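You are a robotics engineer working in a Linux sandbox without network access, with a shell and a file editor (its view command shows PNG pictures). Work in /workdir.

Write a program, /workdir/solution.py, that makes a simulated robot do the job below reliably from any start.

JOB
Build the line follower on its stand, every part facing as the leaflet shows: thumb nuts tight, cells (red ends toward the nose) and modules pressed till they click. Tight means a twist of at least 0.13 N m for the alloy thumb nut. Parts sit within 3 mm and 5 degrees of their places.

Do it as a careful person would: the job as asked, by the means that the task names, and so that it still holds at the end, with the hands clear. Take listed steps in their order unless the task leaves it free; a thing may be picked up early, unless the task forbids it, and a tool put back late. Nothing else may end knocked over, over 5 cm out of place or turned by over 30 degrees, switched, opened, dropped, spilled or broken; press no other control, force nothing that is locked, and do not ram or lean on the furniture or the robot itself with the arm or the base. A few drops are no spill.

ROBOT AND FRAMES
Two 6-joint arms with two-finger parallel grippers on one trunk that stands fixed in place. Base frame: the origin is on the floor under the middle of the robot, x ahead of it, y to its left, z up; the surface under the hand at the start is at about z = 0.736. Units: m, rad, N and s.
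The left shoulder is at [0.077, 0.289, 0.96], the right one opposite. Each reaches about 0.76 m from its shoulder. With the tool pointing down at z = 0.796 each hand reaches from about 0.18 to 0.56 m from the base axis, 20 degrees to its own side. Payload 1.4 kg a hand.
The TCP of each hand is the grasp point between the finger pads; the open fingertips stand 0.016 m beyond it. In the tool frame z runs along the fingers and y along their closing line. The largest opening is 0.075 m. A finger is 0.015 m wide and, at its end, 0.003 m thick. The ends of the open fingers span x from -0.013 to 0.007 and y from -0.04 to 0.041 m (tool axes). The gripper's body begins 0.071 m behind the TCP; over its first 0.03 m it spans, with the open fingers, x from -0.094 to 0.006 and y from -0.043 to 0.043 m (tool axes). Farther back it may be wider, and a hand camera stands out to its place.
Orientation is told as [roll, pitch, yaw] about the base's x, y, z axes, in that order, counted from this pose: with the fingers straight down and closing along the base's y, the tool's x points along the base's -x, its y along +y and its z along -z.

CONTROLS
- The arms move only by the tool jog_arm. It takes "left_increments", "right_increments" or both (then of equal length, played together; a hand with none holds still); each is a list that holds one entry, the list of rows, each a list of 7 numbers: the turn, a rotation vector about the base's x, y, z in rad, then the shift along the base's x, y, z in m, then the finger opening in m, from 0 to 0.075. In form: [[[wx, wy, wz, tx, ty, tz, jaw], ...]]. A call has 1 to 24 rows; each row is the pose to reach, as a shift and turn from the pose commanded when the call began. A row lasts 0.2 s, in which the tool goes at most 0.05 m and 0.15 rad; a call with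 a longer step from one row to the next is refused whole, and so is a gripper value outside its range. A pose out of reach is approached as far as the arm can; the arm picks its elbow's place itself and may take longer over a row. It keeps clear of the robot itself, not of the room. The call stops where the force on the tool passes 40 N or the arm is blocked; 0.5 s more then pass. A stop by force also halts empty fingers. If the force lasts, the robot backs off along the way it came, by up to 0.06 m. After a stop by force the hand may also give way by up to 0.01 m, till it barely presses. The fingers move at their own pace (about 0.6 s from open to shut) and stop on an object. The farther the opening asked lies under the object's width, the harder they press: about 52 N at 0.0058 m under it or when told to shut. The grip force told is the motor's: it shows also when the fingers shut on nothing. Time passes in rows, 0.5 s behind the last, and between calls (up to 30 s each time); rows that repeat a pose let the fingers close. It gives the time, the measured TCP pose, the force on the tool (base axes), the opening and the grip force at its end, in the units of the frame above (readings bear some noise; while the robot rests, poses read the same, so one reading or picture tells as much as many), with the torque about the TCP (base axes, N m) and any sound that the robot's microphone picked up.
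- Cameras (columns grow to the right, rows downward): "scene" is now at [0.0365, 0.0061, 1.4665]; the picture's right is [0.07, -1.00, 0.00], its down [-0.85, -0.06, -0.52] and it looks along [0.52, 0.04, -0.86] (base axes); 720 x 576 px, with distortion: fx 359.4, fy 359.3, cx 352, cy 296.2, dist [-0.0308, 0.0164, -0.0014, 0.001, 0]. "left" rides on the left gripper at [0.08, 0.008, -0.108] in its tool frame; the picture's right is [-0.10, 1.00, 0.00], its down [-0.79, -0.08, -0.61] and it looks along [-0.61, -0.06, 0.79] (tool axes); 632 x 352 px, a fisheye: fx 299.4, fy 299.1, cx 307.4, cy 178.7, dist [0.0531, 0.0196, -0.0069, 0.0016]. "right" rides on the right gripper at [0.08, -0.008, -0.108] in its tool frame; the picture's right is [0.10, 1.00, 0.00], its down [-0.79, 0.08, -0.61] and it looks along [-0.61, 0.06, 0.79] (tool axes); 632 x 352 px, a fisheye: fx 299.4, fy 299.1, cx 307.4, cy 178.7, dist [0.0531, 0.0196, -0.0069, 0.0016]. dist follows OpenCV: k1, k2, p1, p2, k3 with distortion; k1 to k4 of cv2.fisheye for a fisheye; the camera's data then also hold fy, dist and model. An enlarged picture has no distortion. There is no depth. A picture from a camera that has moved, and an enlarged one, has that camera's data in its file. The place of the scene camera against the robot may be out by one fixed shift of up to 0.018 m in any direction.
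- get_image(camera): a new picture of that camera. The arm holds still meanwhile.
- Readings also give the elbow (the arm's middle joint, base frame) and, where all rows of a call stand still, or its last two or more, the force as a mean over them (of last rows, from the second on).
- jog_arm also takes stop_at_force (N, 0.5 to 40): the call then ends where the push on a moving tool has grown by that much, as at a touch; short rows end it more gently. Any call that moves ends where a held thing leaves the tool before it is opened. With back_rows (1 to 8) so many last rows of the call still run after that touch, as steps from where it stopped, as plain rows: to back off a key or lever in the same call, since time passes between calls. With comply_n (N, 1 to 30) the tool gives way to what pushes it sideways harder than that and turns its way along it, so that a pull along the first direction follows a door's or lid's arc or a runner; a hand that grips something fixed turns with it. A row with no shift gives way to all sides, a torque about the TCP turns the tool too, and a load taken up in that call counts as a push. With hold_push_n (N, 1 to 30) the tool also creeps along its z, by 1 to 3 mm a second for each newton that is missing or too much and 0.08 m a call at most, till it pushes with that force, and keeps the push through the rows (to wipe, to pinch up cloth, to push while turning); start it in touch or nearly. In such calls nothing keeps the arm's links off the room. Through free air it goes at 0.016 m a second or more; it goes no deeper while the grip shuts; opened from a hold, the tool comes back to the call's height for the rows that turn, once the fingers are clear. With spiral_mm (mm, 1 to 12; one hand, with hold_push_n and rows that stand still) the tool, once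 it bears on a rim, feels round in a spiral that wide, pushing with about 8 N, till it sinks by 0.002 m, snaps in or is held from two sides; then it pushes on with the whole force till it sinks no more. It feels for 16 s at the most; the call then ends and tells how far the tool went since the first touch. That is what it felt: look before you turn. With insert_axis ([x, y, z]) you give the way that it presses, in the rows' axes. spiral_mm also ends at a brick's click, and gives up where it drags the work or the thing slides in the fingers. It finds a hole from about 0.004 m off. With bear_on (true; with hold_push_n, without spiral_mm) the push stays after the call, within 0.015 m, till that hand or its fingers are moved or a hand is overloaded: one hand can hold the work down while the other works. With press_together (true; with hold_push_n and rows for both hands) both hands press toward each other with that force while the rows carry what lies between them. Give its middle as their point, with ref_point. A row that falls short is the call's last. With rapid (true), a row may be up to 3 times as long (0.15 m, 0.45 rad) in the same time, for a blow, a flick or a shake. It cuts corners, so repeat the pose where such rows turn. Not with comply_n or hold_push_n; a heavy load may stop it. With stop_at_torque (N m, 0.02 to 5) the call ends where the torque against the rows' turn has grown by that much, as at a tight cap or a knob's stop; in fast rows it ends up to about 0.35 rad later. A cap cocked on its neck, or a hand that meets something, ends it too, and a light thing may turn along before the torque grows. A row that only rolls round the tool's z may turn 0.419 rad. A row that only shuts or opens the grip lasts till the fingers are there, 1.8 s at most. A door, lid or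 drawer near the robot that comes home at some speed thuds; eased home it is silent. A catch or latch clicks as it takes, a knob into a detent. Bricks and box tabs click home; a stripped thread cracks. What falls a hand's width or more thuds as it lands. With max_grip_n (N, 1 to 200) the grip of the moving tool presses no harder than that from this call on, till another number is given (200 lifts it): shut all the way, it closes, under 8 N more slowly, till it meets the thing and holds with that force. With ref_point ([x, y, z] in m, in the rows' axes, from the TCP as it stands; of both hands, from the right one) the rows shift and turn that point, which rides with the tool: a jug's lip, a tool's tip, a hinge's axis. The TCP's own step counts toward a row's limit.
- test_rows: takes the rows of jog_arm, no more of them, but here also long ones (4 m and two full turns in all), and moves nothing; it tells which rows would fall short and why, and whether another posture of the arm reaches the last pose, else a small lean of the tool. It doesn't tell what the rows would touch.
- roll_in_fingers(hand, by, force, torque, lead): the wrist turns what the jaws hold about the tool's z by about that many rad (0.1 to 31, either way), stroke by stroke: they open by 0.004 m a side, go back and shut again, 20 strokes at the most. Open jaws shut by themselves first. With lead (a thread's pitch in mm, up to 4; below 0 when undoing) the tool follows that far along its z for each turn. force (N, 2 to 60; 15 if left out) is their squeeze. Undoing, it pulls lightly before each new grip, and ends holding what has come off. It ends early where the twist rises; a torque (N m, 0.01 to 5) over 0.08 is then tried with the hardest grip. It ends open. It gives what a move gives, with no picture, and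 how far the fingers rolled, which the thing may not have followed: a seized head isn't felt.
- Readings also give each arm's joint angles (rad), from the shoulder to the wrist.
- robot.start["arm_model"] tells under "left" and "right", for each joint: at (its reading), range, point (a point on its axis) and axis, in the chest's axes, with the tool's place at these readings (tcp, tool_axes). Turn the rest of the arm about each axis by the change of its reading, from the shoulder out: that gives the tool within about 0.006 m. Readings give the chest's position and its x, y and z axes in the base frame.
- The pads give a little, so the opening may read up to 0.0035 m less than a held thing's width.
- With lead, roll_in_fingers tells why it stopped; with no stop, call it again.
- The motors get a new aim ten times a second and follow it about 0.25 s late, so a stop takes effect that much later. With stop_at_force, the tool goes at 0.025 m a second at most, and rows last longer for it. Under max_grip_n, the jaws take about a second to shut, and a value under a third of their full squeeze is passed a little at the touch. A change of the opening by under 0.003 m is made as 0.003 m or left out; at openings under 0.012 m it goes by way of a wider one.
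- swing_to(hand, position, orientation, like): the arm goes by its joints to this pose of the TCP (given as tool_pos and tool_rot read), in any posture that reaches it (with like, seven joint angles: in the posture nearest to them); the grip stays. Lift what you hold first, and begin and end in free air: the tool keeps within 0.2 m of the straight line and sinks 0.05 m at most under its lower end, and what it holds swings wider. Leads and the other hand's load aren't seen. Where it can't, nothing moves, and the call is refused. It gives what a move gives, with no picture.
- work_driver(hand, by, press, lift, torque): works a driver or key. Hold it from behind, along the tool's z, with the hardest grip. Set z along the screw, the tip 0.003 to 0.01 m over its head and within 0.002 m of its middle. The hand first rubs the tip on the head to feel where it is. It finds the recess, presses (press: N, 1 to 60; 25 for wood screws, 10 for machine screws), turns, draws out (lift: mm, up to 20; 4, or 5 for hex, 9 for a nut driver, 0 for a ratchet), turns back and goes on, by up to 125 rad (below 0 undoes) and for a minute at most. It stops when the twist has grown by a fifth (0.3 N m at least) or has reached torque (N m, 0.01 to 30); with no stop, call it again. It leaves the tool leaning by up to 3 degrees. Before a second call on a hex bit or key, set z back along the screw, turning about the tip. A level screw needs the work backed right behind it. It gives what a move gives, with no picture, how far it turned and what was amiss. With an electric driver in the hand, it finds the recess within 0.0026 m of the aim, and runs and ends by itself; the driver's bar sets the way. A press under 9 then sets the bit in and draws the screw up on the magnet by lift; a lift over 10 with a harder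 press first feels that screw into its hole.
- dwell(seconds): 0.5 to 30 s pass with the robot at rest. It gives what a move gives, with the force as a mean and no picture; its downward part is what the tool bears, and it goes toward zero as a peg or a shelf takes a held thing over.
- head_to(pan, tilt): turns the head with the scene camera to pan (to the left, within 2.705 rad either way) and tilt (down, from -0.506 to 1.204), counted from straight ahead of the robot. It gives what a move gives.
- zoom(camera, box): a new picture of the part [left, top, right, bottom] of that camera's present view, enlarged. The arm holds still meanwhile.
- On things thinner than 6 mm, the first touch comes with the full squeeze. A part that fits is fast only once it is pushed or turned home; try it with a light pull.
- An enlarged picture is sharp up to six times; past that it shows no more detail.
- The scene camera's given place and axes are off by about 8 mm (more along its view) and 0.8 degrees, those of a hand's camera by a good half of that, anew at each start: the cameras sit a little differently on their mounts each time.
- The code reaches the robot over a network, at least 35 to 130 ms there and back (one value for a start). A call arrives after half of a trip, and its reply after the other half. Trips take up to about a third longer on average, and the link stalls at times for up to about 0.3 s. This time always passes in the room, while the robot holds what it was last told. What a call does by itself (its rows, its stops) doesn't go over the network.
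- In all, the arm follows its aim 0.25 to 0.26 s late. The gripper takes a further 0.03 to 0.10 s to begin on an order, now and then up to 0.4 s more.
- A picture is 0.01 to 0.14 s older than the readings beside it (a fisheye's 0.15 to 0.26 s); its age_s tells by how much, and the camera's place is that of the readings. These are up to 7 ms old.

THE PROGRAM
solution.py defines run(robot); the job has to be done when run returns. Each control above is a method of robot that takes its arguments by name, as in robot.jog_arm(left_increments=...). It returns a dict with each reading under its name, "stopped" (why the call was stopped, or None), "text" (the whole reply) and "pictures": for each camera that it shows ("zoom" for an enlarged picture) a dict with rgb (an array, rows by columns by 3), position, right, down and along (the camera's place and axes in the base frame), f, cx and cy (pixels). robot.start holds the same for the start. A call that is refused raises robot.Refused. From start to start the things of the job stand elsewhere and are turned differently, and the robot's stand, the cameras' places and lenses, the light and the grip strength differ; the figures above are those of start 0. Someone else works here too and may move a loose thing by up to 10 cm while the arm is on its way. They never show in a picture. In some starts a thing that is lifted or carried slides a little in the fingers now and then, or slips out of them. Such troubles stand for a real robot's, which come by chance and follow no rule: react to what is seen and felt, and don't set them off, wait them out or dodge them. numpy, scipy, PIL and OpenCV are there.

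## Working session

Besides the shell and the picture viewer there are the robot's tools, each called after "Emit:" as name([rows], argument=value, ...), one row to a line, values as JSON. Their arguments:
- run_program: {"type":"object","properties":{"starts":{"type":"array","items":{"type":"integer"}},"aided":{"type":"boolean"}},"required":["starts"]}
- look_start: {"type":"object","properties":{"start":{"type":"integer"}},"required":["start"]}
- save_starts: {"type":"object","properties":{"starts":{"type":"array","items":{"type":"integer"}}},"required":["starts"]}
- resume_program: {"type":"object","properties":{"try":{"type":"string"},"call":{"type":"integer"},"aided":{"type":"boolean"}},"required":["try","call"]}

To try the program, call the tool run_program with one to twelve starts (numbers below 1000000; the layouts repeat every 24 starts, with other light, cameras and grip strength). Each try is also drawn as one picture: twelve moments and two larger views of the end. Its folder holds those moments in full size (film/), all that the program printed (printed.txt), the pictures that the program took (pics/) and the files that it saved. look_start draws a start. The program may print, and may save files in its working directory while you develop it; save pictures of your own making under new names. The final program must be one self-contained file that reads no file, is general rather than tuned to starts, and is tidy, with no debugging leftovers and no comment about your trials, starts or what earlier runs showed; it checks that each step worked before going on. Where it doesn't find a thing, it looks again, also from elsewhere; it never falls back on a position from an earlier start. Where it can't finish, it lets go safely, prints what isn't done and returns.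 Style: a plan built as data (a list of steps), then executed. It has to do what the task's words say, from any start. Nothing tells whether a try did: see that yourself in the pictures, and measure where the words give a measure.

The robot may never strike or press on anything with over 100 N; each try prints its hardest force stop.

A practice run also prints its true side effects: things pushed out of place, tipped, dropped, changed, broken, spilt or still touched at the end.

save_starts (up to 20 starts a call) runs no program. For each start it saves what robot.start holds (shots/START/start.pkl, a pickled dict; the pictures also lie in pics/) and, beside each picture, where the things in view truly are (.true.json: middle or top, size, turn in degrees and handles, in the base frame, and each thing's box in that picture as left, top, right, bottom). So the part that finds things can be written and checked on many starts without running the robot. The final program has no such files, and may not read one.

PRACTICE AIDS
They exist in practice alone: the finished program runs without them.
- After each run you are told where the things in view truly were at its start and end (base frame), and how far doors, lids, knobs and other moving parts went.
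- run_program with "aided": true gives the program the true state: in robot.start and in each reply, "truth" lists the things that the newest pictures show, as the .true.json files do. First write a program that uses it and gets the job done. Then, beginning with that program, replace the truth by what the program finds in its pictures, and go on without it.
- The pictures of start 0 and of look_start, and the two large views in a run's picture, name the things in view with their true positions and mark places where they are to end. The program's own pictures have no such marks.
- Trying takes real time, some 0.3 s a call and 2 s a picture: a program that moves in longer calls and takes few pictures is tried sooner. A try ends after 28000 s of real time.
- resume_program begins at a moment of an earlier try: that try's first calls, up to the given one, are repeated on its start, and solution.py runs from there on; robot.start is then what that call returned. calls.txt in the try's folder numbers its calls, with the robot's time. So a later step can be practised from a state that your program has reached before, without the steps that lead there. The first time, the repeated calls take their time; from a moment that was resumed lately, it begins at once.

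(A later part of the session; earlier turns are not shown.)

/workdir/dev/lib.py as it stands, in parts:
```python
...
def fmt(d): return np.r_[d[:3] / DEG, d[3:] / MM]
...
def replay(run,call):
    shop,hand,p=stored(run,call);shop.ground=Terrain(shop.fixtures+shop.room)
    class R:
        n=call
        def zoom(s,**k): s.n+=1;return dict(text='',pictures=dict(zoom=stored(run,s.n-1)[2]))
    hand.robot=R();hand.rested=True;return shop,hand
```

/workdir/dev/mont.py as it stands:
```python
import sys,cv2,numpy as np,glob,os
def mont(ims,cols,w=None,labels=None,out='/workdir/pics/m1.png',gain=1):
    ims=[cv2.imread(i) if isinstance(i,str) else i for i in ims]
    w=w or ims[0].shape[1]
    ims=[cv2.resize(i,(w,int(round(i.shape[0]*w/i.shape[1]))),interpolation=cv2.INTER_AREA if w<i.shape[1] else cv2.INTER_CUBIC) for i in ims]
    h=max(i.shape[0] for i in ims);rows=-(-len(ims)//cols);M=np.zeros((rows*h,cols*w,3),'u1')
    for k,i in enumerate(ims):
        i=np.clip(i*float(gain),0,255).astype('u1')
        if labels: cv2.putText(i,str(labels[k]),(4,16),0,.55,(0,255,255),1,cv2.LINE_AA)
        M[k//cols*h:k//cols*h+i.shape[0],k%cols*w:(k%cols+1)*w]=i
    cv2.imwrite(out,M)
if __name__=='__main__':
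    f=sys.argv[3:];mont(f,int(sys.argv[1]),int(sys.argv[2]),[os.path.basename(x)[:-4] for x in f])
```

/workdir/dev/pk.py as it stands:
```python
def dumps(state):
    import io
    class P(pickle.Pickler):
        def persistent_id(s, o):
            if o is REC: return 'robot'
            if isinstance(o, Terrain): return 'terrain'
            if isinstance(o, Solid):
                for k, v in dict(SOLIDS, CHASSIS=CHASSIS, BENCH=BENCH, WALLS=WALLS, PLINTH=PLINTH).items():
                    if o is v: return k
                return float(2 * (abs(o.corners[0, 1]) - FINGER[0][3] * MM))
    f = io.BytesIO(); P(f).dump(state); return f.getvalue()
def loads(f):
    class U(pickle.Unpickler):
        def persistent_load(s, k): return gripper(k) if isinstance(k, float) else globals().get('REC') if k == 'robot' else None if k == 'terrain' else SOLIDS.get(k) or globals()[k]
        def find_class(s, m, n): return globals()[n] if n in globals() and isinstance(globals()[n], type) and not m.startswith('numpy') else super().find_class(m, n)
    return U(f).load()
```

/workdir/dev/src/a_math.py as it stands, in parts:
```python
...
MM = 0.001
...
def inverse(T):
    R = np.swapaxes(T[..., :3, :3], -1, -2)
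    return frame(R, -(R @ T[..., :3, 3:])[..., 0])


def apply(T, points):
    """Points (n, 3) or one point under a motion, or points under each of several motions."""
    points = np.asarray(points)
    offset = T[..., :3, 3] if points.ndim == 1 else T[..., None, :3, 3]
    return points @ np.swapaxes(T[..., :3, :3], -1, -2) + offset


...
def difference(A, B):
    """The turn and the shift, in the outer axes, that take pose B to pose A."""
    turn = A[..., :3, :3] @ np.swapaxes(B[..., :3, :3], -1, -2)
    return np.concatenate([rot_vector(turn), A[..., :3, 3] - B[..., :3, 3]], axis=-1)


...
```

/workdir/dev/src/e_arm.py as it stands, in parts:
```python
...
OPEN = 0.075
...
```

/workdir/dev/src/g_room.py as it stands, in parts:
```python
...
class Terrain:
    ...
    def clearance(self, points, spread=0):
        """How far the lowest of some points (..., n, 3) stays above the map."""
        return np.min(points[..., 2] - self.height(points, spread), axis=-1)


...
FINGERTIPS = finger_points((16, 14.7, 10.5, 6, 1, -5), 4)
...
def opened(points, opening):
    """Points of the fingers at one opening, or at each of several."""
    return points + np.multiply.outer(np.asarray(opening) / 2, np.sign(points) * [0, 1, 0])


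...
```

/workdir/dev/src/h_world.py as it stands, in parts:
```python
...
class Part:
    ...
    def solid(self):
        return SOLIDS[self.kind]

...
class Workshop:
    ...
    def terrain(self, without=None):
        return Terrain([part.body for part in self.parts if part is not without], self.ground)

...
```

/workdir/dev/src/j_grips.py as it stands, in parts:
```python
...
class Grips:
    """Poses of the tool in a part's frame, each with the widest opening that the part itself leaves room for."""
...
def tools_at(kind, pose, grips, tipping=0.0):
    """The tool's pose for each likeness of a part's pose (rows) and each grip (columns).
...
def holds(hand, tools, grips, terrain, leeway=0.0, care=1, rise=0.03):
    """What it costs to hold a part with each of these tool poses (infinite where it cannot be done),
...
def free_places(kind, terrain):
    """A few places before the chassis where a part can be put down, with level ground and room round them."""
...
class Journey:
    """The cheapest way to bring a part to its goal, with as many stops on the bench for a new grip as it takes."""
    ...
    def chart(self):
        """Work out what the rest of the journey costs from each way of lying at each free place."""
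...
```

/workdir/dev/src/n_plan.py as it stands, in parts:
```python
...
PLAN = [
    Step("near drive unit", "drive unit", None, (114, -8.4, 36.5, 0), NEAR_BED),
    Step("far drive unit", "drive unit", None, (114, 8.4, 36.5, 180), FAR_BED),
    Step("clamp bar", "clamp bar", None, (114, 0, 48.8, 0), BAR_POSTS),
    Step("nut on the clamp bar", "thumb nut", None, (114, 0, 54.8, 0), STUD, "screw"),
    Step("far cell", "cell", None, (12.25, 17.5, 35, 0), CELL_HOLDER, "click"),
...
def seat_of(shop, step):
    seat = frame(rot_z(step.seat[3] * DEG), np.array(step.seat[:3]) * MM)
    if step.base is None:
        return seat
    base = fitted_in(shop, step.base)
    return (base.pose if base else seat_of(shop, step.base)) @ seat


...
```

```bash
cd /workdir/dev; cat src/e_arm.py src/f_eye.py; cat z2.py z3.py; cat K
```

```text
# ----------------------------------------------------------------------------
# An arm: its kinematics, its calibration from pictures and its moves
# ----------------------------------------------------------------------------

TOOL_DOWN = np.diag([-1.0, 1, -1])
LINKS = np.array([[0, 0, 0], [20, 0, 0], [0, 0, 264], [245, 0, 60], [74, 0, 0], [0, 0, 0]]) * MM
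JOINT_AXES, JOINT_SIGNS = (2, 1, 1, 1, 2, 0), (1, 1, 1, 1, -1, 1)
WRIST_TO_TOOL = frame(rot_y(np.pi / 2), (0.1663, 0, -0.044))
JOINT_LOW = np.array([-1.6, -1.5, -1.05, -1.5, -1.5, -2.03])
JOINT_HIGH = np.array([1.6, 2.0, 1.4, 1.5, 1.5, 2.03])
READ_ZEROS = np.array([0, 0, 90, 0, 90, 0]) * DEG
LINK_MASSES = np.array([0.15, 1.14, 0.69, 0.46, 0.37, 0.9])
LINK_MIDDLES = np.array([[0, 0, 0], [0, 0, 130], [125, 0, 55], [50, 0, 0], [10, 0, 0], [70, 0, -20]]) * MM
MOTOR_STIFFNESS = np.array([80.0, 80, 80, 10, 10, 10])
FLEX = np.array([0.03, 0.056, 0.035, 0.05, 0.055, 0.04])
ROWS_LATE = np.repeat([0.3, 0.75], 3)
AIM_NOISE = np.repeat([0.0017, 0.5 * MM], 3)
GEAR_PLAY = np.array([2.7, 0, 0, 0, 0.7, 0.9]) * 1e-3
OPEN = 0.075


class Trouble(Exception):
    """A step did not go as planned."""


def link_frames(q):
    """The frames of the six links for joint angles (..., 6), from the arm's foot."""
    frames = [np.eye(4)]
    for k in range(6):
        frames.append(frames[-1] @ frame(rot_axis(JOINT_AXES[k], JOINT_SIGNS[k] * q[..., k]), LINKS[k]))
    return np.stack(frames[1:], axis=-3)


def forward(q):
    return link_frames(q)[..., 5, :, :] @ WRIST_TO_TOOL


def backward(T):
    """Joint angles for tool poses (..., 4, 4); the elbow is held straight where a pose is too far."""
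    wrist = T @ inverse(WRIST_TO_TOOL)
    x, y, z = np.moveaxis(wrist[..., :3, 3], -1, 0)
    swing = np.arctan2(y, x)
    hand = rot_z(-swing) @ wrist[..., :3, :3]
    lean = -np.arcsin(np.clip(hand[..., 1, 0], -1, 1))
    pitch = np.arctan2(-hand[..., 2, 0], hand[..., 0, 0])
    rest = rot_z(lean) @ rot_y(-pitch) @ hand
    out, up = np.hypot(x, y) - LINKS[1, 0] - LINKS[4, 0] * np.cos(pitch), z + LINKS[4, 0] * np.sin(pitch)
    upper, fore = LINKS[2, 2], norm(LINKS[3])
    bend = np.arccos(np.clip((out ** 2 + up ** 2 - upper ** 2 - fore ** 2) / (2 * upper * fore), -1, 1))
    shoulder = np.arctan2(out, up) - np.arctan2(fore * np.sin(bend), upper + fore * np.cos(bend))
    elbow = bend - np.arctan2(LINKS[3, 0], LINKS[3, 2])
    return np.stack([swing, shoulder, elbow, pitch - shoulder - elbow, lean,
                     np.arctan2(rest[..., 2, 1], rest[..., 1, 1])], axis=-1)


def joint_lines(q):
    frames = link_frames(q)
    axes = np.stack([JOINT_SIGNS[k] * frames[..., k, :3, JOINT_AXES[k]] for k in range(6)], axis=-2)
    return frames, axes, frames[..., :3, 3]


def jacobian(q, point):
    """The twist about a point of the hand (rows) for a turn of each joint (columns)."""
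    _, axes, origins = joint_lines(q)
    return np.swapaxes(np.concatenate([axes, np.cross(axes, point[..., None, :] - origins)], axis=-1), -1, -2)


def gravity_torques(q):
    frames, axes, origins = joint_lines(q)
    middles = (frames[..., :3, :3] @ LINK_MIDDLES[:, :, None])[..., 0] + origins
    carried = np.cumsum(LINK_MASSES[::-1])[::-1, None]
    moments = np.flip(np.cumsum(np.flip(middles * LINK_MASSES[:, None], -2), axis=-2), -2) - carried * origins
    return np.sum(np.cross(moments, [0, 0, -9.81]) * axes, axis=-1)


def aim_scatter(q):
    """How far the aim of each motor strays from what is asked."""
    return np.minimum(np.linalg.norm(np.linalg.pinv(jacobian(q, forward(q)[:3, 3])) * AIM_NOISE, axis=1), 0.012)


def read_pose(reply, hand):
    turn = Rotation.from_euler("xyz", reply[hand + "_tool_rot"]).as_matrix()
    return frame(turn @ TOOL_DOWN, reply[hand + "_tool_pos"])


def camera_pose(picture):
    left, _, right = np.linalg.svd(np.c_[picture["right"], picture["down"], picture["along"]])
    return frame(left @ right, picture["position"])


class Calibration:
    """Where a hand truly is, in the board's frame, at given motor readings.

    The unknowns are the pose of the arm's foot, offsets of the joints, their give under
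    gravity and the seat of the tool. What the newest picture adds is trusted near where it was taken.
    """

    SPREAD = np.r_[0.01, 0.01, 0.03, 0.02, 0.02, 0.02, 0.02, 0.05, 0.07, 0.1, 0.04, 0.05,
                   1e-4, 0.002, 0.004, 0.015, 0.015, 0.01, 0.01, 0.01, 0.01, 0.0015, 0.0015, 0.0015]
    UNEXPLAINED = np.r_[0.002, 0.002, 0.002, 0.0008, 0.0008, 0.0006]

    def __init__(self, foot):
        self.first_foot = foot
        self.sightings = []
        self.covariance = np.diag(self.SPREAD ** 2)
        self.latest = (np.zeros(6), np.zeros(6))
        self.adopt(np.zeros(24))

    def adopt(self, values):
        self.values = values
        self.foot = moved(self.first_foot, values[:6])
        self.seat = moved(np.eye(4), values[18:])

    def slack(self, q):
        return self.values[6:12] + self.values[12:18] * gravity_torques(q)

    def modelled(self, q):
        return self.foot @ forward(q + self.slack(q)) @ self.seat

    def local(self, q):
        where, residual = self.latest
        return residual * np.exp(-np.sum((q - where) ** 2) / 0.4 ** 2)

    def pose(self, q):
        return moved(self.modelled(q), self.local(q))

    def rough_joints(self, T):
        true = backward(inverse(self.foot) @ T @ inverse(self.seat))
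        return true - self.slack(true - self.values[6:12])

    def joints(self, T):
        q = self.rough_joints(T)
        for _ in range(2):
            true = backward(inverse(self.foot) @ moved(T, -self.local(q)) @ inverse(self.seat))
            q = true - self.slack(q)
        return q

    def jacobian(self, q, point):
        J = jacobian(q + self.slack(q), apply(inverse(self.foot), point))
        return np.kron(np.eye(2), self.foot[:3, :3]) @ J

    def slopes(self, q):
        """The twist of the tool for a change of each unknown."""
        T = self.modelled(q)
        J = self.jacobian(q, T[:3, 3])
        return np.c_[carry_twist(self.foot[:3, 3], T[:3, 3]), J, J * gravity_torques(q), np.kron(np.eye(2), T[:3, :3])]

    def doubt(self, q):
        """The covariance of the tool's pose."""
        slopes = self.slopes(q)
        return slopes @ self.covariance @ slopes.T + np.diag(self.UNEXPLAINED ** 2)

    def learn(self, q, pose, covariance):
        self.sightings = [s for s in self.sightings if norm(s[0] - q) > 0.08][-39:]
        self.sightings.append((q, pose, np.linalg.inv(covariance + np.diag(self.UNEXPLAINED ** 2))))
        for _ in range(3 if len(self.sightings) < 4 else 1):
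            normal, pull = np.diag(self.SPREAD ** -2), -self.values / self.SPREAD ** 2
            for where, seen, weight in self.sightings:
                slopes, miss = self.slopes(where), difference(seen, self.modelled(where))
                weight = weight / max(1.0, miss @ weight @ miss / 25) ** (len(self.sightings) > 5)
                normal += slopes.T @ weight @ slopes
                pull += slopes.T @ weight @ miss
            self.covariance = np.linalg.inv(normal)
            self.adopt(self.values + self.covariance @ pull)
        self.latest = (q, difference(pose, self.modelled(q)))


class Friction:
    """How far each motor's aim has to lead its joint: against its turning and, as a sag, either way.

    Both have a fixed part and a part that grows with the load.
    """

    SPREAD = np.array([0.0025, 0.025, 0.035, 0.002])

    def __init__(self):
        self.values = np.c_[np.array([5.5, 6, 5.5, 9, 10, 10]) * 1e-3, np.full(6, 0.145), np.full(6, 0.035), np.zeros(6)]
        self.covariance = np.tile(np.diag(self.SPREAD ** 2), (6, 1, 1))

    @staticmethod
    def terms(q, direction, load=0.0):
        torque = gravity_torques(q) / MOTOR_STIFFNESS
        return np.stack(np.broadcast_arrays(direction, direction * np.abs(load - torque), -torque, 1), axis=-1)

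    def lead(self, q, direction, load=0.0):
        return np.sum(self.terms(q, direction, load) * self.values, axis=-1)

    def learn(self, q, direction, short):
        """Take in by how much the joints that had a direction fell short."""
        terms = self.terms(q, direction) * np.abs(direction)[:, None]
        self.covariance += 0.06 * (np.diag(self.SPREAD ** 2) - self.covariance)
        linked = np.einsum("jab,jb->ja", self.covariance, terms)
        gain = linked / (np.sum(linked * terms, axis=1) + aim_scatter(q) ** 2)[:, None]
        self.covariance -= gain[:, :, None] * linked[:, None]
        self.values = np.clip(self.values + gain * np.clip(short, -0.008, 0.008)[:, None],
                              [0.001, 0.07, -0.05, -0.006], [0.018, 0.2, 0.12, 0.006])


class Arm:
    """Moves are planned in joint angles; each joint's aim leads it by its friction and its play."""

    def __init__(self, robot, hand, board):
        self.robot, self.hand = robot, hand
        self.side = 1 if hand == "left" else -1
        self.stand = shift(0.06, 0.3 * self.side, 0.96)
        self.calibration = Calibration(inverse(board) @ self.stand)
        self.friction, self.weight = Friction(), 0.0
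        self.jaw, self.clicks = OPEN, 0
        self.q = self.aim = self.motors = backward(inverse(self.stand) @ read_pose(robot.start, hand))
        self.take(robot.start)

    def take_pose(self, reading, angles=None):
        """Blend the readings of tool and joints; the links follow the motors once the gears' give and play are used up."""
        tool = inverse(self.stand) @ reading
        motors = backward(tool)
        J = jacobian(motors, tool[:3, 3]) * np.repeat([1, 7], 3)[:, None]
        signs = np.where(np.equal(JOINT_AXES, 1), 1, -self.side)
        told, trust = (self.motors, 0.05) if angles is None else ((np.delete(angles, 2) - READ_ZEROS) * signs, 1)
        self.motors = motors + np.linalg.solve(J.T @ J + trust * np.eye(6), trust * (told - motors))
        driven = self.motors - FLEX * (self.aim - self.motors)
        self.q = np.clip(self.q, driven - GEAR_PLAY, driven + GEAR_PLAY)

    def take(self, reply):
        """Take in the readings of a reply."""
        if reply.get("stopped"):
            self.aim = backward(inverse(self.stand) @ read_pose(reply, self.hand))
        self.gap, self.angles = reply[self.hand + "_finger_gap"], list(reply[self.hand + "_joint angles"])
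        self.take_pose(read_pose(reply, self.hand), self.angles)
        self.listen(reply)
        self.twist, self.rested = reply[self.hand + "_wrist_torque"][2], False
        self.force, self.reply = self.calibration.foot[:3, :3] @ reply[self.hand + "_ft_force"], {k: v for k, v in reply.items() if k != 'pictures'}  #D

    def listen(self, reply):
        sounds = " ".join(line for line in reply.get("text", "").splitlines() if "heard" in line)
        self.clicks += sounds.count("snap") + sounds.count("click")
        if sounds or reply.get('stopped'): say('SOUND', sounds, reply.get('stopped'))  #D

    @property
    def pose(self):
        return self.calibration.pose(self.q)

    def joints(self, T):
        return self.calibration.joints(T)

    def aim_for(self, q, direction, load=0.0):
        """The aims that bring the joints to these angles from a direction, or let them rest there."""
        carrying = self.weight * jacobian(q, forward(q)[..., :3, 3])[..., 5, :] / MOTOR_STIFFNESS
        return q + direction * GEAR_PLAY + self.friction.lead(q, direction, load) + carrying + load

    def send(self, aims, jaws=None, **options):
        """Play joint aims, one a row, with more rows put in where a step is too long."""
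        jaws = [self.jaw] * len(aims) if jaws is None else jaws
        limit = np.array([0.14, 0.046]) * (3 if options.get("rapid") else 1)
        rows, last = [], self.aim
        for aim, jaw in zip(aims, jaws):
            count = 1
            while True:
                steps = np.linspace(last, aim, count + 1)
                poses = forward(steps)
                if np.all(np.linalg.norm(difference(poses[1:], poses[:-1]).reshape(-1, 2, 3), axis=2) < limit):
                    break
                count += 1
            rows += [(step, jaw) for step in steps[1:]]
            last = aim
        for first in range(0, len(rows), 24):
            batch = rows[first:first + 24]
            start = forward(self.aim)
            increments = [[*difference(forward(aim), start).tolist(), float(jaw)] for aim, jaw in batch]
            reply = self.robot.jog_arm(**{self.hand + "_increments": [increments]}, **options)
            if "out of reach" in reply["text"]:
                reply["stopped"] = reply["stopped"] or "out of reach"
            self.aim, self.jaw = batch[-1]
            self.take(reply)
            if reply["stopped"]:
                self.swing(self.aim)
                break
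        return reply

    def swing(self, aim):
        """Set the aim outright, to one near by: after a stop of either hand, this makes the aim known again."""
        pose = self.stand @ forward(aim)
        turn = Rotation.from_matrix(pose[:3, :3] @ TOOL_DOWN).as_euler("xyz")
        try:
            reply = self.robot.swing_to(hand=self.hand, position=pose[:3, 3].tolist(), orientation=turn.tolist(), like=self.angles)
        except self.robot.Refused:
            say('SWING REFUSED', traceback.format_exc()[-300:])  #D
            reply = self.robot.jog_arm(**{self.hand + "_increments": [[[*difference(forward(aim), forward(self.aim)).tolist(), self.jaw]] * 2]}, rapid=True)
        self.aim = aim
        self.take(reply)

    def aims_along(self, start, path):
        """Aims for a path and for a last row at its end, led by as much as the damped joints lag; also the directions."""
        steps = np.diff(np.vstack([start, path, path[-1]]), axis=0)
        directions = np.clip(steps[:-1] / 1e-3, -1, 1)
        aims = self.aim_for(np.array(path), directions)
        return [*(aims + ROWS_LATE * (steps[:-1] + steps[1:]) / 2), aims[-1]], directions

    def follow(self, path, **options):
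        """Lead the joints through a path of joint angles, one a row, and learn their friction."""
        start = self.q
        aims, directions = self.aims_along(start, path)
        reply = self.send(aims, **options)
        if not reply["stopped"]:
            steady = (np.abs(directions[-2:].mean(0)) == 1) & (np.abs(path[-1] - start) > 0.005)
            slow = len(path) > 2 and np.abs(path[-1] - path[-3]).max() < 0.04
            self.friction.learn(self.q, directions[-1] * steady * slow, path[-1] - self.q)
        return reply

    def line(self, T, step=0.02):
        """Joint angles along the straight way to a pose."""
        start = self.pose
        twist = difference(T, start)
        count = int(max(norm(twist[3:]) / step, norm(twist[:3]) / 0.12)) + 1
        return [self.joints(between(start, T, (k + 1) / count)) for k in range(count)]

    def approach(self, T):
        """Go straight to a pose, ever more slowly."""
        start = self.pose
        length = max(norm(T[:3, 3] - start[:3, 3]), 0.002)
        left = [gap / length for gap in (0.06, 0.045, 0.03, 0.018, 0.009, 0.004, 0.0015, 0) if gap < 0.85 * length]
        return self.follow([self.joints(between(T, start, share)) for share in left])

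    def nudge(self, miss, point, gauge):
        """Make up a small twist about a point with those joints that do it most surely; tells whether the hand was free to go."""
        slopes = self.calibration.jacobian(self.q, point)
        J, miss, scatter = gauge @ slopes, gauge @ miss, aim_scatter(self.q)
        best = (np.inf, np.zeros(6))
        for chosen in list(itertools.product((0, 1), repeat=6))[1:]:
            used = J * chosen
            turn = np.linalg.solve(used.T @ used + np.eye(6) / 0.05 ** 2, used.T @ miss)
            cost = np.sum((used @ turn - miss) ** 2) + 0.5 * np.sum((used * scatter) ** 2)
            best = min(best, (cost, turn), key=lambda item: item[0])
        start, direction = self.q, np.sign(best[1])
        meant = start + np.clip(best[1], -0.05, 0.05) - 0.3 * direction * scatter
        stopped = self.send([self.aim_for(meant, direction)] * 3)["stopped"]
        free = not stopped and norm(slopes[3:] @ (meant - self.q)) < max(3.5 * MM, 0.6 * norm(slopes[3:] @ (meant - start)))
        if free:
            self.friction.learn(self.q, direction, meant - self.q)
        say('    nudge', best[1] / MM, (self.q - start) / MM, '' if free else 'BLOCKED')  #D
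        return free

    def settle(self, T, point, gauge, tries=4):
        """Nudge the tool to a pose; the gauge turns a twist about a point into multiples of what is allowed."""
        blocked = 0
        for _ in range(tries):
            miss = twist_of(T @ inverse(self.pose), point)
            if np.abs(gauge @ miss).max() < 1 or blocked > 1:
                break
            blocked += not self.nudge(miss, point, gauge)

    def loaded(self, q, point, wrench):
        """What is to be added to the aims so that the tool bears on a point with this torque and force."""
        return self.calibration.jacobian(q, point).T @ wrench / MOTOR_STIFFNESS

    def bear_down(self, point, forces):
        """Press down on a point with each of these forces for a row; the motors also have to wind up their gears."""
        loads = np.outer(forces, self.loaded(self.q, point, np.r_[0, 0, 0, -UP]))
        return self.send(list(self.aim_for(self.q, np.clip(loads / 0.03, -1, 1), loads) + FLEX * loads))

    def grip(self, opening):
        """Move the fingers and let the joints rest."""
        return self.send([self.aim_for(self.q, np.zeros(6))] * 2, [opening] * 2)
# ----------------------------------------------------------------------------
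# Finding the board, and a hand with its camera
# ----------------------------------------------------------------------------

BOARD_HEIGHT = 0.75
SETTLING = 0.4


def find_board(picture):
    """The pose of the board in the base frame, from a picture of the scene camera, and how well it fits."""
    camera = camera_pose(picture)
    ahead = frame(rot_z(-90 * DEG), (0.52, 0, BOARD_HEIGHT))
    view = View(picture, inverse(ahead) @ camera)
    bodies = [(BENCH, np.eye(4)), (CHASSIS, np.eye(4))] + [(SOLIDS[kind], pose) for kind, pose in RESTS]
    pixels = view.project(np.mgrid[-0.5:0.5:45j, -0.2:0.38:26j, 0:0:1j].reshape(3, -1).T)
    depth, colour, owner, _ = trace(view, bodies, pixels)
    points = apply(view.pose, view.rays(pixels) * depth[:, None])[owner >= 0]
    emphasis = np.array([0.35, 1, 1], np.float32)
    expected = tones(colour[owner >= 0] ** 2, 110) * emphasis
    expected -= expected.mean(0)
    image = tones(view.smooth(view.f / 200), view.level) * emphasis
    guesses = []
    for yaw in np.arange(-30, 31, 2.5) * DEG:
        places = np.mgrid[-0.3:0.3:41j, -0.15:0.15:21j, 0:0:1j].reshape(3, -1).T
        at = view.project(points @ rot_z(yaw).T + places[:, None]).astype(np.float32)
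        shown = view.inside(at)[..., None]
        seen = cv2.remap(image, at, None, cv2.INTER_NEAREST)
        seen = (seen - np.sum(seen * shown, axis=1, keepdims=True) / (shown.sum(1, keepdims=True) + 1)) * shown
        score = np.sum(seen * expected, axis=(1, 2)) / np.sqrt(np.sum(seen ** 2, axis=(1, 2)) + 1e-6)
        guesses.append((score.max(), frame(rot_z(yaw), places[score.argmax()])))
    prior = stiffness(np.array([1, 1, 5]) * DEG, 0.02)
    fits = []
    for _, guess in sorted(guesses, key=lambda item: -item[0])[:3]:
        fit = fit_edges([view], shifted(bodies, guess), [], guess[:3, 3], prior,
                        (0.03 * view.f, 0.015 * view.f, 5, 3))
        fits.append((fit.match, ahead @ fit.motion @ guess))
    match, board = max(fits, key=lambda item: item[0])
    return frame(rot_z(np.arctan2(board[1, 0], board[0, 0])), (*board[:2, 3], BOARD_HEIGHT)), match


def fit_fingers(view, opening, prior):
    """Correct the pose of a view, given in the tool's frame, by the fingers that it shows."""
    fingers, scale, fits = gripper(opening), view.f / 500, []
    for nearer in (0, 7, -7, 14, -14):
        start = shift(*(-nearer * MM * view.pose[:3, 2]))
        for _, turn in search_shift(view, [(fingers, start)], [], 50 * scale, count=2):
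            fits.append(fit_edges([view], [(fingers, np.eye(4))], [], view.pose[:3, 3], prior,
                                  (24 * scale, 16 * scale, 8 * scale, 4, 3), turn @ start, spacing=4))
        if max(fit.match for fit in fits) > 0.75:
            break
    return max(fits, key=lambda fit: fit.match)


class Hand(Arm):
    """An arm with its camera, with what it holds and with the poses in which it came to grief."""

    mishaps = ()

    def __init__(self, robot, hand, board):
        super().__init__(robot, hand, board)
        lens = robot.start["pictures"][hand]
        self.focal = np.array([[lens["f"], 0, lens["cx"]], [0, lens["fy"], lens["cy"]], [0, 0, 1]])
        self.distortion = np.array(lens["dist"], float)
        self.frame_size = np.array(lens["rgb"].shape[1::-1])
        self.told_mount = inverse(read_pose(robot.start, hand)) @ camera_pose(lens)
        self.mount = self.told_mount
        self.held, self.width, self.match = None, 0.0, 1.0
        self.hold = self.first_hold = np.eye(4)

    @property
    def load(self):
        """The pose of the held part."""
        return self.pose @ self.hold

    @property
    def empty(self):
        return self.gap < self.width - 0.0055

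    def give_up(self):
        """The part that was held, with its last pose."""
        part, self.held, self.weight = self.held, None, 0.0
        part.pose = self.load
        return part

    def send(self, aims, jaws=None, **options):
        reply = super().send(aims, jaws, **options)
        if self.held and self.empty:
            raise Trouble(f"the {self.held.kind} slipped out of the fingers")
        return reply

    @property
    def camera(self):
        return self.pose @ self.mount

    def picture(self, direction, half):
        """An enlarged picture round a direction of the camera, with this half of its angle."""
        rays = np.array([[direction[:2] / max(direction[2], 0.02), (np.tan(half), 0)]])
        middle, side = cv2.fisheye.distortPoints(rays, self.focal, self.distortion)[0]
        reach = (side[0] - self.focal[0, 2], 10)
        box = np.clip([middle - reach, middle + reach], [(0, 0), (40, 20)], self.frame_size - [(40, 20), (0, 0)])
        if not self.rested:
            time.sleep(SETTLING)
            self.rested = True
        reply = self.robot.zoom(camera=self.hand, box=box.ravel().tolist())
        keep(self, reply)  #D
        picture = reply["pictures"]["zoom"]
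        self.listen(reply)
        self.take_pose(camera_pose(picture) @ inverse(self.told_mount))
        return picture

    def view(self, point, width):
        """A view of at least this width round a point."""
        direction = apply(inverse(self.camera), point)
        beyond = max(0.0, np.arctan2(abs(direction[1]), direction[2]) - 0.52)
        return View(self.picture(direction, np.clip(beyond + np.arctan(width / 2 / norm(direction)), 0.2, 0.92)), self.camera)

    def bodies(self, tool=None):
        tool = self.pose if tool is None else tool
        return [(gripper(self.gap), tool)] + ([(self.held.solid, tool @ self.hold)] if self.held else [])

    def learn_mount(self):
        """Find where the camera sits on the hand from pictures of the fingers."""
        prior, self.calibration.sightings = stiffness(0.7 * DEG, 5 * MM), []
        for opening, half in ((OPEN, 0.5), (0.02, 0.38)):
            if abs(self.gap - opening) > 0.002:
                self.grip(opening)
            picture = self.picture(apply(inverse(self.mount), np.array([0, 0, -0.008])), half)
            fit = fit_fingers(View(picture, self.mount), self.gap, prior)
            if fit.match < 0.55:
                raise Trouble(f"the {self.hand} camera does not show its fingers")
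            self.mount, prior = inverse(fit.motion) @ self.mount, fit.certainty / 4

    def orient(self, view, landmarks, others, trust):
        """Correct a view's pose, and the arm's calibration, by things whose places are known.

        The points of an edge err together, so however many they are, they count as a few.
        """
        pivot, doubt = self.pose[:3, 3], self.calibration.doubt(self.q)
        spread = np.sqrt(np.diag(doubt))
        reach = view.f * (norm(spread[:3]) + norm(spread[3:]) / view.pose[2, 3])
        prior = np.linalg.inv(4 * doubt)

        def fitted(start, first):
            return fit_edges([view], landmarks, shifted(others, start) + self.bodies(), pivot, prior,
                             (first, 0.45 * first, 4, 3)[int(first < 12):], start, spacing=8)

        fits = [fitted(np.eye(4), np.clip(1.5 * reach, 10, 24))]
        if reach > 14 or fits[0].match < 0.55:
            variances, turns = np.linalg.eigh(doubt[:3, :3])
            steps = (doubt[:, :3] @ turns / np.sqrt(variances)).T[1:]
            rolls, guesses = np.linspace(-0.12, 0.12, 7) if reach > 0.05 * view.f else (-0.02, 0, 0.02), []
            for counts in itertools.product(*[range(-2, 3) if norm(step[:3]) > 0.03 else [0] for step in steps]):
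                start = motion(counts @ steps, pivot)
                found = search_shift(view, shifted(landmarks, start), shifted(others, start) + self.bodies(),
                                     np.clip(3 * reach, 40, 80), rolls, count=3)
                guesses += [(score, turn @ start) for score, turn in found]
            fits += [fitted(guess, 20) for _, guess in sorted(guesses, key=lambda guess: -guess[0])[:4]]
        fit = max(fits, key=lambda fit: fit.match)
        view.oriented = fit.match > 0.45 and fit.support > (12 if reach < 0.05 * view.f else 120)
        if view.oriented:
            view.pose = inverse(fit.motion) @ view.pose
            others = others + self.bodies(view.pose @ inverse(self.mount))
            fit = fit_edges([view], landmarks, others, pivot, prior / 4, (3,), spacing=6)
            scatter = (4 + fit.support / 15) * np.linalg.inv(fit.certainty)
            seen = twist_of(inverse(fit.motion) @ view.pose @ inverse(self.camera), pivot)
            view.pose = motion(doubt @ np.linalg.solve(doubt + scatter / trust, seen), pivot) @ self.camera
            self.calibration.learn(self.q, view.pose @ inverse(self.mount), scatter)
        return fit
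def truth_report(shop, true, kinds=None):
    o = []
    for t in REC.truth:
        k = KINDS[t['name']]
        c = apply(inverse(true), np.array(t['centre'])) / MM
        if (kinds is None or k in kinds) and abs(c[0]) < 150 and abs(c[1]) < 80: o.append(f"{k[:5]} {np.round(c, 1)} y{t['yaw'] - np.degrees(np.arctan2(true[1, 0], true[0, 0])):.0f} t{t.get('tilt')}")
    say('TRUTH', *o)
def do_steps(shop, steps, tries=4):
    globals()['TRIES'] = tries
    fails = 0
    for i in steps:
        step = PLAN[i]; t0 = REC.t; c0 = REC.calls
        say('=== STEP', i, step.name)
        if attempt(shop, partial(carry_out, step=step)):
            print('FAILED at step', i); fails += 1
            if i in (0, 1, 2, 6) or fails > 2 or attempt(shop, recover): break
        if getattr(shop, 'true', None) is not None: truth_report(shop, shop.true, [step.kind, 'chassis'])
        say('done', i, round(REC.t - t0), 's', REC.calls - c0, 'calls')
        checkpoint(f'after{i}', shop)
    attempt(shop, stand_clear)
def begin(robot):
    globals()['TRIES'] = 3
    if BLOB:
        shop = restore(BLOB)
        have = [p.kind for p in shop.parts + shop.lost + [h.held for h in shop.hands if h.held]]
        shop.lost += [Part(k, None) for k in set(LOOSE) for _ in range(LOOSE.count(k) - have.count(k))]
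        if any(h.held for h in shop.hands): recover(shop)
        search(shop)
        return shop
    true = true_board(robot.start['truth']) if any(t['name'] == 'clamp bar' for t in robot.start.get('truth', [])) and any(t['name'] == 'upper deck' for t in robot.start['truth']) else None
    shop = Workshop(robot); shop.true = true
    assert not (attempt(shop, learn_mounts) or attempt(shop, find_parts))
    say('PARTS', *[f'{p.kind[:4]} {np.round(p.middle / MM)}' for p in shop.parts[4:]], 'LOST', *[p.kind for p in shop.lost])
    checkpoint('ready', shop)
    attempt(shop, bring_forward)
    checkpoint('cleared', shop)
    return shop
def experiment(robot):
    shop = begin(robot)
    do_steps(shop, [i for i, step in enumerate(PLAN) if not fitted_in(shop, step)])
#!/bin/bash
# K run [from] [to] : key lines
./L $1 150 | awk "/STEP ${2:-0}/,/STEP ${3:-99} /" | grep -E "STEP|start|stop |dipped|rubbed|pressed|done|TRUTH|TROUBLE|gripped|put down|slide|found off|SOUND"
```

```bash
cd /workdir/dev; cat L; cat lib.py | head -80; ./L 047_start51 220 | grep -E "PARTS|STEP|TROUBLE|start |stop " | head -40
```

```text
#!/bin/bash
# L run [filter]
cat /workdir/runs/$1*/log.txt | sed 's/  */ /g; s/np.float64//g; s/array//g; s/\.\([0-9]\)[0-9]\{8,\}/.\1/g; s/\[ /[/g; s/ \]/]/g' | cut -c1-${2:-260}
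import glob,json,pickle,time,sys,os
for _f in sorted(glob.glob('/workdir/dev/src/*.py')): exec(compile(open(_f).read(),_f,'exec'))
from mont import mont
np.set_printoptions(precision=3,suppress=True,linewidth=200)
def load(f):
    p=json.load(open(f+'.json'));p['rgb']=cv2.imread(f+'.png')[:,:,::-1].copy();return p
def campose(p):
    U,_,V=np.linalg.svd(np.c_[p['right'],p['down'],p['along']]);return frame(U@V,p['position'])
def overlay(view,bodies,others=(),scale=2,crop=None,gain=None,spacing=3,col=(0,255,0)):
    line=outline(view,list(bodies),list(others),spacing)
    gain=gain or 130/view.level
    im=cv2.resize(np.clip(view.rgb[:,:,::-1]*gain,0,255).astype('u1'),None,fx=scale,fy=scale,interpolation=cv2.INTER_CUBIC)
    for u in np.round((line.pixels+.5)*scale-.5).astype(int): im[u[1],u[0]]=col; im[u[1],min(u[0]+1,im.shape[1]-1)]=col
    if crop is True and len(line.pixels):
        c=(line.pixels.min(0)+line.pixels.max(0))/2*scale;h=(np.ptp(line.pixels,axis=0).max()/2+12)*scale
        im=cv2.getRectSubPix(im,(int(2*h),int(2*h)),(float(int(c[0]))+.5,float(int(c[1]))+.5))
    elif crop not in (None,True): im=im[int(crop[1]*scale):int(crop[3]*scale),int(crop[0]*scale):int(crop[2]*scale)]
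    return im
def render(view,bodies,step=1):
    u,v=np.meshgrid(np.arange(0,view.size[0],step),np.arange(0,view.size[1],step))
    d,c,o,_=trace(view,bodies,np.c_[u.ravel(),v.ravel()].astype(float))
    return c.reshape(*u.shape,3)[:,:,::-1].astype('u1')
def say(*a,**k):
    if os.environ.get('SAY'): print(*a)
def snap(*a,**k): pass
def fmt(d): return np.r_[d[:3] / DEG, d[3:] / MM]
exec(open('/workdir/dev/pk.py').read())
def keep(*a): pass
def checkpoint(*a): pass
IDLE_FRICTION = np.array([4.5, 6, 5, 8, 10, 10]) * 1e-3; LOAD_FRICTION=.14; SAG=np.full(6,.035)
def folder(run): return glob.glob(f'/workdir/runs/{run}' + ('' if '_' in run else '_*'))[0]
def stored(run,call):
    shop,hand,p=loads(open(f'{folder(run)}/v{call:04d}.pkl','rb'));p['rgb']=cv2.imdecode(p['rgb'],1)[:,:,::-1].copy();return shop,hand,p
def replay(run,call):
    shop,hand,p=stored(run,call);shop.ground=Terrain(shop.fixtures+shop.room)
    class R:
        n=call
        def zoom(s,**k): s.n+=1;return dict(text='',pictures=dict(zoom=stored(run,s.n-1)[2]))
    hand.robot=R();hand.rested=True;return shop,hand
[48 120s] PARTS cont [228. -95. 7.] line [176. -75. 7.] buzz [241. -2. 9.] thum [166. 58. 6.] rang [387. -166. -4.] driv [455. -114. -3.] thum [411. -116. 6.] line [268. 163. 7.] cell [-234. -122. 9.] cell [-134. 111. 9.
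[48 120s] TROUBLE there is no way to grip the cell
[48 120s] TROUBLE there is no way to grip the cell
[48 120s] TROUBLE there is no way to grip the cell
[48 120s] === STEP 0 near drive unit
[48 120s] start drive unit 2.62 right width 8.0 24.0 skew 0.0 along [-0.77 0. -0.64] tip [13.18 -61.5 4.77] 1
[54 161s] TROUBLE the fingers do not get round the drive unit
[55 162s] start drive unit 4.18 right width 8.0 24.0 skew 0.0 along [-0.79 0. -0.62] tip [13.67 -61.5 10.16] 1
[61 170s] TROUBLE the fingers do not get round the drive unit
[62 171s] start drive unit 3.89 right width 60.0 75.0 skew 0.0 along [-0.37 0.5 -0.78] tip [-2.69 -58.12 -7.39] 1
[73 185s] stop 1.03 True [114. -41.16 36.5] tilt 20.0 along [-0. 0.51 -0.86] 75.0
[89 207s] === STEP 1 far drive unit
[89 207s] start drive unit 8.31 left width 60.0 75.0 skew 0.0 along [0. 0.34 -0.94] tip [0. -59.53 -8.33] 43
[99 243s] stop 6.68 False [20. -210. 8.9] tilt 16.8 along [0.11 -0.01 -0.99] 75.0
[104 253s] start drive unit 3.0 right width 60.0 75.0 skew 0.0 along [-0.48 -0.36 -0.81] tip [-1.45 -63.47 -8.2] 43
[109 262s] start drive unit 2.64 right width 60.0 75.0 skew 0.0 along [-0.5 -0.32 -0.8] tip [-1.45 -63.47 -8.2] 43
[117 274s] stop 0.47 True [114. 41.16 36.5] tilt 10.0 along [-0. 0.34 -0.94] 75.0
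[119 278s] TROUBLE the drive unit slipped out of the fingers
[123 280s] start drive unit 2.72 right width 60.0 75.0 skew 0.0 along [-0.41 -0.44 -0.8] tip [8.33 -63.47 0.] 1
[130 292s] stop 0.46 True [114. 41.16 36.5] tilt 90.0 along [-0.01 0.34 -0.94] 75.0
[173 352s] === STEP 2 clamp bar
[173 352s] start clamp bar 8.09 left width 18.0 34.0 skew 0.0 along [0. 0.17 -0.98] tip [0. -28.9 2.33] 37
[186 373s] stop 6.44 False [20. -210. -8.98] tilt 0.0 along [0.14 0.08 -0.99] 34.0
[191 383s] start clamp bar 2.17 right width 18.0 34.0 skew 0.0 along [-0. 0. -1.] tip [0. -29. 2.5] 37
[202 400s] stop 0.0 True [114. 0. 51.8] tilt 0.0 along [0. -0.01 -1.] 34.0
[227 431s] === STEP 3 nut on the clamp bar
[227 431s] start thumb nut 1.21 right width 17.8 33.8 skew 0.0 along [-0. -0. -1.] tip [0. -1. 2.5] 1
[236 443s] stop 0.0 True [114. 0. 60.8] tilt 0.0 along [0. -0. -1.] 33.8
[302 598s] === STEP 4 far cell
[302 598s] start cell 6.41 left width 18.0 34.0 skew 0.0 along [0.19 0.02 -0.98] tip [-1.85 0.82 -4.68] 40
[312 630s] stop 5.29 False [-150. -200. -3.03] tilt 7.5 along [-0.15 -0.17 -0.97] 34.0
[317 640s] start cell 1.26 right width 18.0 34.0 skew 0.0 along [-0.12 -0.13 -0.98] tip [-1.85 0.82 -4.68] 40
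[328 657s] stop 0.24 True [12. 17.5 35.] tilt 10.0 along [-0.19 -0. -0.98] 34.0
[349 688s] === STEP 5 near cell
[349 688s] TROUBLE there is no way to grip the cell
[349 688s] TROUBLE there is no way to grip the cell
[349 688s] TROUBLE there is no way to grip the cell
[349 688s] TROUBLE there is no way to grip the cell
[349 688s] === STEP 6 upper deck
[349 688s] start deck 5.07 right width 48.7 59.0 skew 0.0 along [0. 0.26 -0.97] tip [13.5 2.9 3.28] 1
```

```bash
cd /workdir/dev; ./L 047_start64 220 | awk '/STEP 2/,0' | grep -v nudge | head -40; cat harness.py | head -90
```

```text
[130 247s] === STEP 2 clamp bar
[130 247s] start clamp bar 8.12 left width 18.0 34.0 skew 0.0 along [0. 0.34 -0.94] tip [0. -0.77 2.19] 37
[131 254s] travel right 14 to [383.18 -222.88 338.48] miss [-0.06 -0.3 0.18 1.2 -2.2 0.13] None
[133 258s] travel left 13 to [-393.99 -21.36 59.33] miss [1.14 0.09 -0.17 0.01 4.88 0.1] None
[134 258s] look 0.68 291 [-0.01 -0.01 0.01 -0.29 -0.11 0.]
[135 258s] study [-394. -20. 15.] [('clam', 0, 1650, 1169, 0.9), ('clam', 0, 1650, 1169, 0.9)]
[135 258s] found off by [-0.05 0.09 0.02 0.21 0.44 0.05]
[136 261s] at grip [0.16 0.17 0.01 -0.99 0.52 -2.14]
[140 266s] settled [-0.27 -0.24 -0.16 0.48 -1.33 -2.23] [0.74 -0.21 -3.01]
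[141 267s] gripped 17.1 of 18.0 35.0
[143 268s] look 0.57 119 [-0.09 0.12 -0.04 0.98 -0.75 1.43]
[143 268s] held 0.73 [-0.19 -0.03 0.06 -0.8 -0.11 -0.15]
[143 268s] TROUBLE there is no place to put the clamp bar down
[143 268s] TROUBLE there is no place to put the clamp bar down
[143 268s] TROUBLE there is no place to put the clamp bar down
[143 268s] TROUBLE there is no place to put the clamp bar down
[143 268s] TROUBLE there is no place to put the clamp bar down
[143 268s] TROUBLE there is no place to put the clamp bar down
[143 268s] TROUBLE there is no place to put the clamp bar down
[143 268s] TROUBLE there is no place to put the clamp bar down

# ---- dev harness ----
import pickle, time, traceback, base64, zlib
np.set_printoptions(precision=2, suppress=True, linewidth=200)
KINDS = {'drive unit': 'drive unit', 'clamp bar': 'clamp bar', 'upper deck': 'deck', 'lithium cell': 'cell', 'line sensor': 'line sensor',
         'alloy thumb nut': 'thumb nut', 'controller board': 'controller', 'driver module': 'driver', 'buzzer module': 'buzzer', 'range sensor': 'range sensor', 'robot chassis': 'chassis', 'robot board': 'chassis'}
class Rec:
    def __init__(s, robot):
        s.robot = robot; s.start = robot.start; s.Refused = robot.Refused; s.log = []; s.truth = robot.start.get('truth', []); s.calls = 0; s.npic = 0; s.t = 0; s.add('start', {}, robot.start)
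    def add(s, n, k, r):
        e = {a: b for a, b in r.items() if a != 'pictures'}
        e['pictures'] = {c: {a: b for a, b in p.items() if a != 'rgb'} for c, p in r.get('pictures', {}).items()}
        s.log.append((n, k, e, time.time())); s.t = r.get('time', s.t)
        if r.get('truth'): s.truth = r['truth']
    def __getattr__(s, n):
        if n.startswith('__'): raise AttributeError(n)
        def f(**k):
            r = getattr(s.robot, n)(**k); s.calls += 1; s.add(n, k, r)
            return r
        return f
LOG = open('log.txt', 'w'); SHOTS = []
def say(*a, show=False):
    line = ' '.join(str(np.round(x, 2)) if isinstance(x, (float, np.ndarray, np.floating)) else str(x) for x in a)
    LOG.write(f'[{REC.calls} {REC.t:.0f}s] ' + line + '\n'); LOG.flush()
    if show: print(line)
def fmt(d): return np.r_[d[:3] / DEG, d[3:] / MM]
def true_board(truth):
    dk = [x for x in truth if x['name'] == 'upper deck'][0]; bar = [x for x in truth if x['name'] == 'clamp bar'][0]
    a = np.array(dk['centre']); v = a - bar['centre']; R = rot_z(np.arctan2(v[1], v[0]) - np.radians(7.28)); return frame(R, a - R @ [.2712, .065, .0165])
def snap(tag, view, bodies, others=()):
    with open('snaps.pkl', 'ab') as f: f.write(dumps((REC.calls, tag, view.pose, list(bodies), list(others))))
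def keep(hand, reply):
    p = dict(reply['pictures']['zoom']); p['rgb'] = cv2.imencode('.jpg', np.ascontiguousarray(p['rgb'][:, :, ::-1]), [1, 96, cv2.IMWRITE_JPEG_SAMPLING_FACTOR, cv2.IMWRITE_JPEG_SAMPLING_FACTOR_444])[1]
    open(f'v{REC.calls:04d}.pkl', 'wb').write(dumps((SHOP, hand, p)))
def dumps(state):
    import io
    class P(pickle.Pickler):
        def persistent_id(s, o):
            if o is REC: return 'robot'
            if isinstance(o, Terrain): return 'terrain'
            if isinstance(o, Solid):
                for k, v in dict(SOLIDS, CHASSIS=CHASSIS, BENCH=BENCH, WALLS=WALLS, PLINTH=PLINTH).items():
                    if o is v: return k
                return float(2 * (abs(o.corners[0, 1]) - FINGER[0][3] * MM))
    f = io.BytesIO(); P(f).dump(state); return f.getvalue()
def loads(f):
    class U(pickle.Unpickler):
        def persistent_load(s, k): return gripper(k) if isinstance(k, float) else globals().get('REC') if k == 'robot' else None if k == 'terrain' else SOLIDS.get(k) or globals()[k]
        def find_class(s, m, n): return globals()[n] if n in globals() and isinstance(globals()[n], type) and not m.startswith('numpy') else super().find_class(m, n)
    return U(f).load()
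def checkpoint(name, state): open(f'cp_{REC.calls:04d}_{name}.pkl', 'wb').write(dumps(state))
def restore(blob):
    import io
    shop = loads(io.BytesIO(zlib.decompress(base64.b64decode(blob)))); shop.ground = Terrain(shop.fixtures + shop.room); globals()['SHOP'] = shop
    return shop
def run(robot):
    global REC
    REC = Rec(robot); REC.calls = FIRST_CALL
    import sys, types
    me = sys.modules.setdefault(__name__, types.ModuleType(__name__))
    for k, v in list(globals().items()):
        if isinstance(v, type) and not hasattr(me, k): setattr(me, k, v)
    t0 = time.time()
    try: experiment(REC)
    except Exception: print(traceback.format_exc()[-1200:]); LOG.write(traceback.format_exc())
    print('calls', REC.calls, 'sim', round(REC.t), 'real', round(time.time() - t0))
    pickle.dump(REC.log, open('log.pkl', 'wb')); LOG.close()
```

```bash
cd /workdir/dev; cat > f1.py <<'E'
from lib import *
shop,hand=replay('047_start64',143)
print([(p.kind[:5],np.round(p.middle/MM)) for p in shop.parts])
part=hand.held; print(part.kind, fmt(difference(hand.hold,np.eye(4))))
j=Journey(shop,part,seat_of(shop,PLAN[2])); j.chart()
print(free_places(part.kind,j.terrain), j.remaining)
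grip=Grips(*(np.array([value]) for value in (inverse(hand.hold), hand.width, 0, OPEN)))
for k,s in enumerate(j.stops):
    tools=tools_at(part.kind,s,grip,0)
    print(k, np.round(apply(s,part.solid.middle)/MM), [holds(hand,tools,grip,j.terrain,lee*MM,1)[0].ravel() for lee in (1.5,3)], j.terrain.clearance(apply(tools[0,0],opened(FINGERTIPS,hand.width)))/MM)
    if k>6: break
print('tip', apply(inverse(hand.hold),np.array([0,0,.016]))/MM)
E
python f1.py
```

```text
[('deck', array([271.,  65.,  16.])), ('thumb', array([191., -12.,   6.])), ('thumb', array([ -77., -100.,    6.])), ('line ', array([ -35., -162.,   -5.])), ('contr', array([491., -20.,  -5.])), ('range', array([ 293., -113.,    8.])), ('thumb', array([386., -37.,   6.])), ('buzze', array([308., 158.,   9.])), ('cell', array([-341.,  -96.,    9.])), ('cell', array([-209.,  -71.,   10.])), ('drive', array([421.,  81.,   9.])), ('line ', array([  29., -188.,   -5.])), ('drive', array([114., -42.,  37.])), ('drive', array([114.,  41.,  37.]))]
clamp bar [ 116.512 -116.512  -20.35    -1.652    0.      16.886]
[array([-0.06, -0.25,  0.  ]), array([ 0.17, -0.21,  0.  ]), array([-0.15, -0.21,  0.  ])] [ 0.     6.68   6.68   6.118  6.118  6.118  6.118 40.    40.    40.    40.    40.    40.     8.805  8.805  6.68   6.118  6.118  6.118 40.    40.    40.    40.    40.    40.    11.563  7.994  7.973
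  7.973  8.333 11.563 40.    40.    40.    40.    40.    40.   ]
0 [114.   0.  52.] [array([inf, inf, inf, inf]), array([inf, inf, inf, inf])] -6.743261986048292
1 [ -60. -250.   -9.] [array([inf, inf, inf, inf]), array([inf, inf, inf, inf])] -21.54650397155021
2 [ -60. -250.   -9.] [array([inf, inf, inf, inf]), array([inf, inf, inf, inf])] -21.54650397155021
3 [ -60. -250.   -9.] [array([  inf,   inf,   inf, 1.548]), array([  inf,   inf,   inf, 1.548])] -21.54650397155021
4 [ -60. -250.   -9.] [array([  inf,   inf,   inf, 1.548]), array([  inf,   inf,   inf, 1.548])] -21.54650397155021
5 [ -60. -250.   -9.] [array([  inf,   inf,   inf, 1.548]), array([  inf,   inf,   inf, 1.548])] -21.54650397155021
6 [ -60. -250.   -9.] [array([inf, inf, inf, inf]), array([inf, inf, inf, inf])] -21.54650397155021
7 [ -60. -250.   -3.] [array([inf, inf, inf, inf]), array([inf, inf, inf, inf])] -6.291573033707865
tip [ 0.    -1.854  0.274]
```

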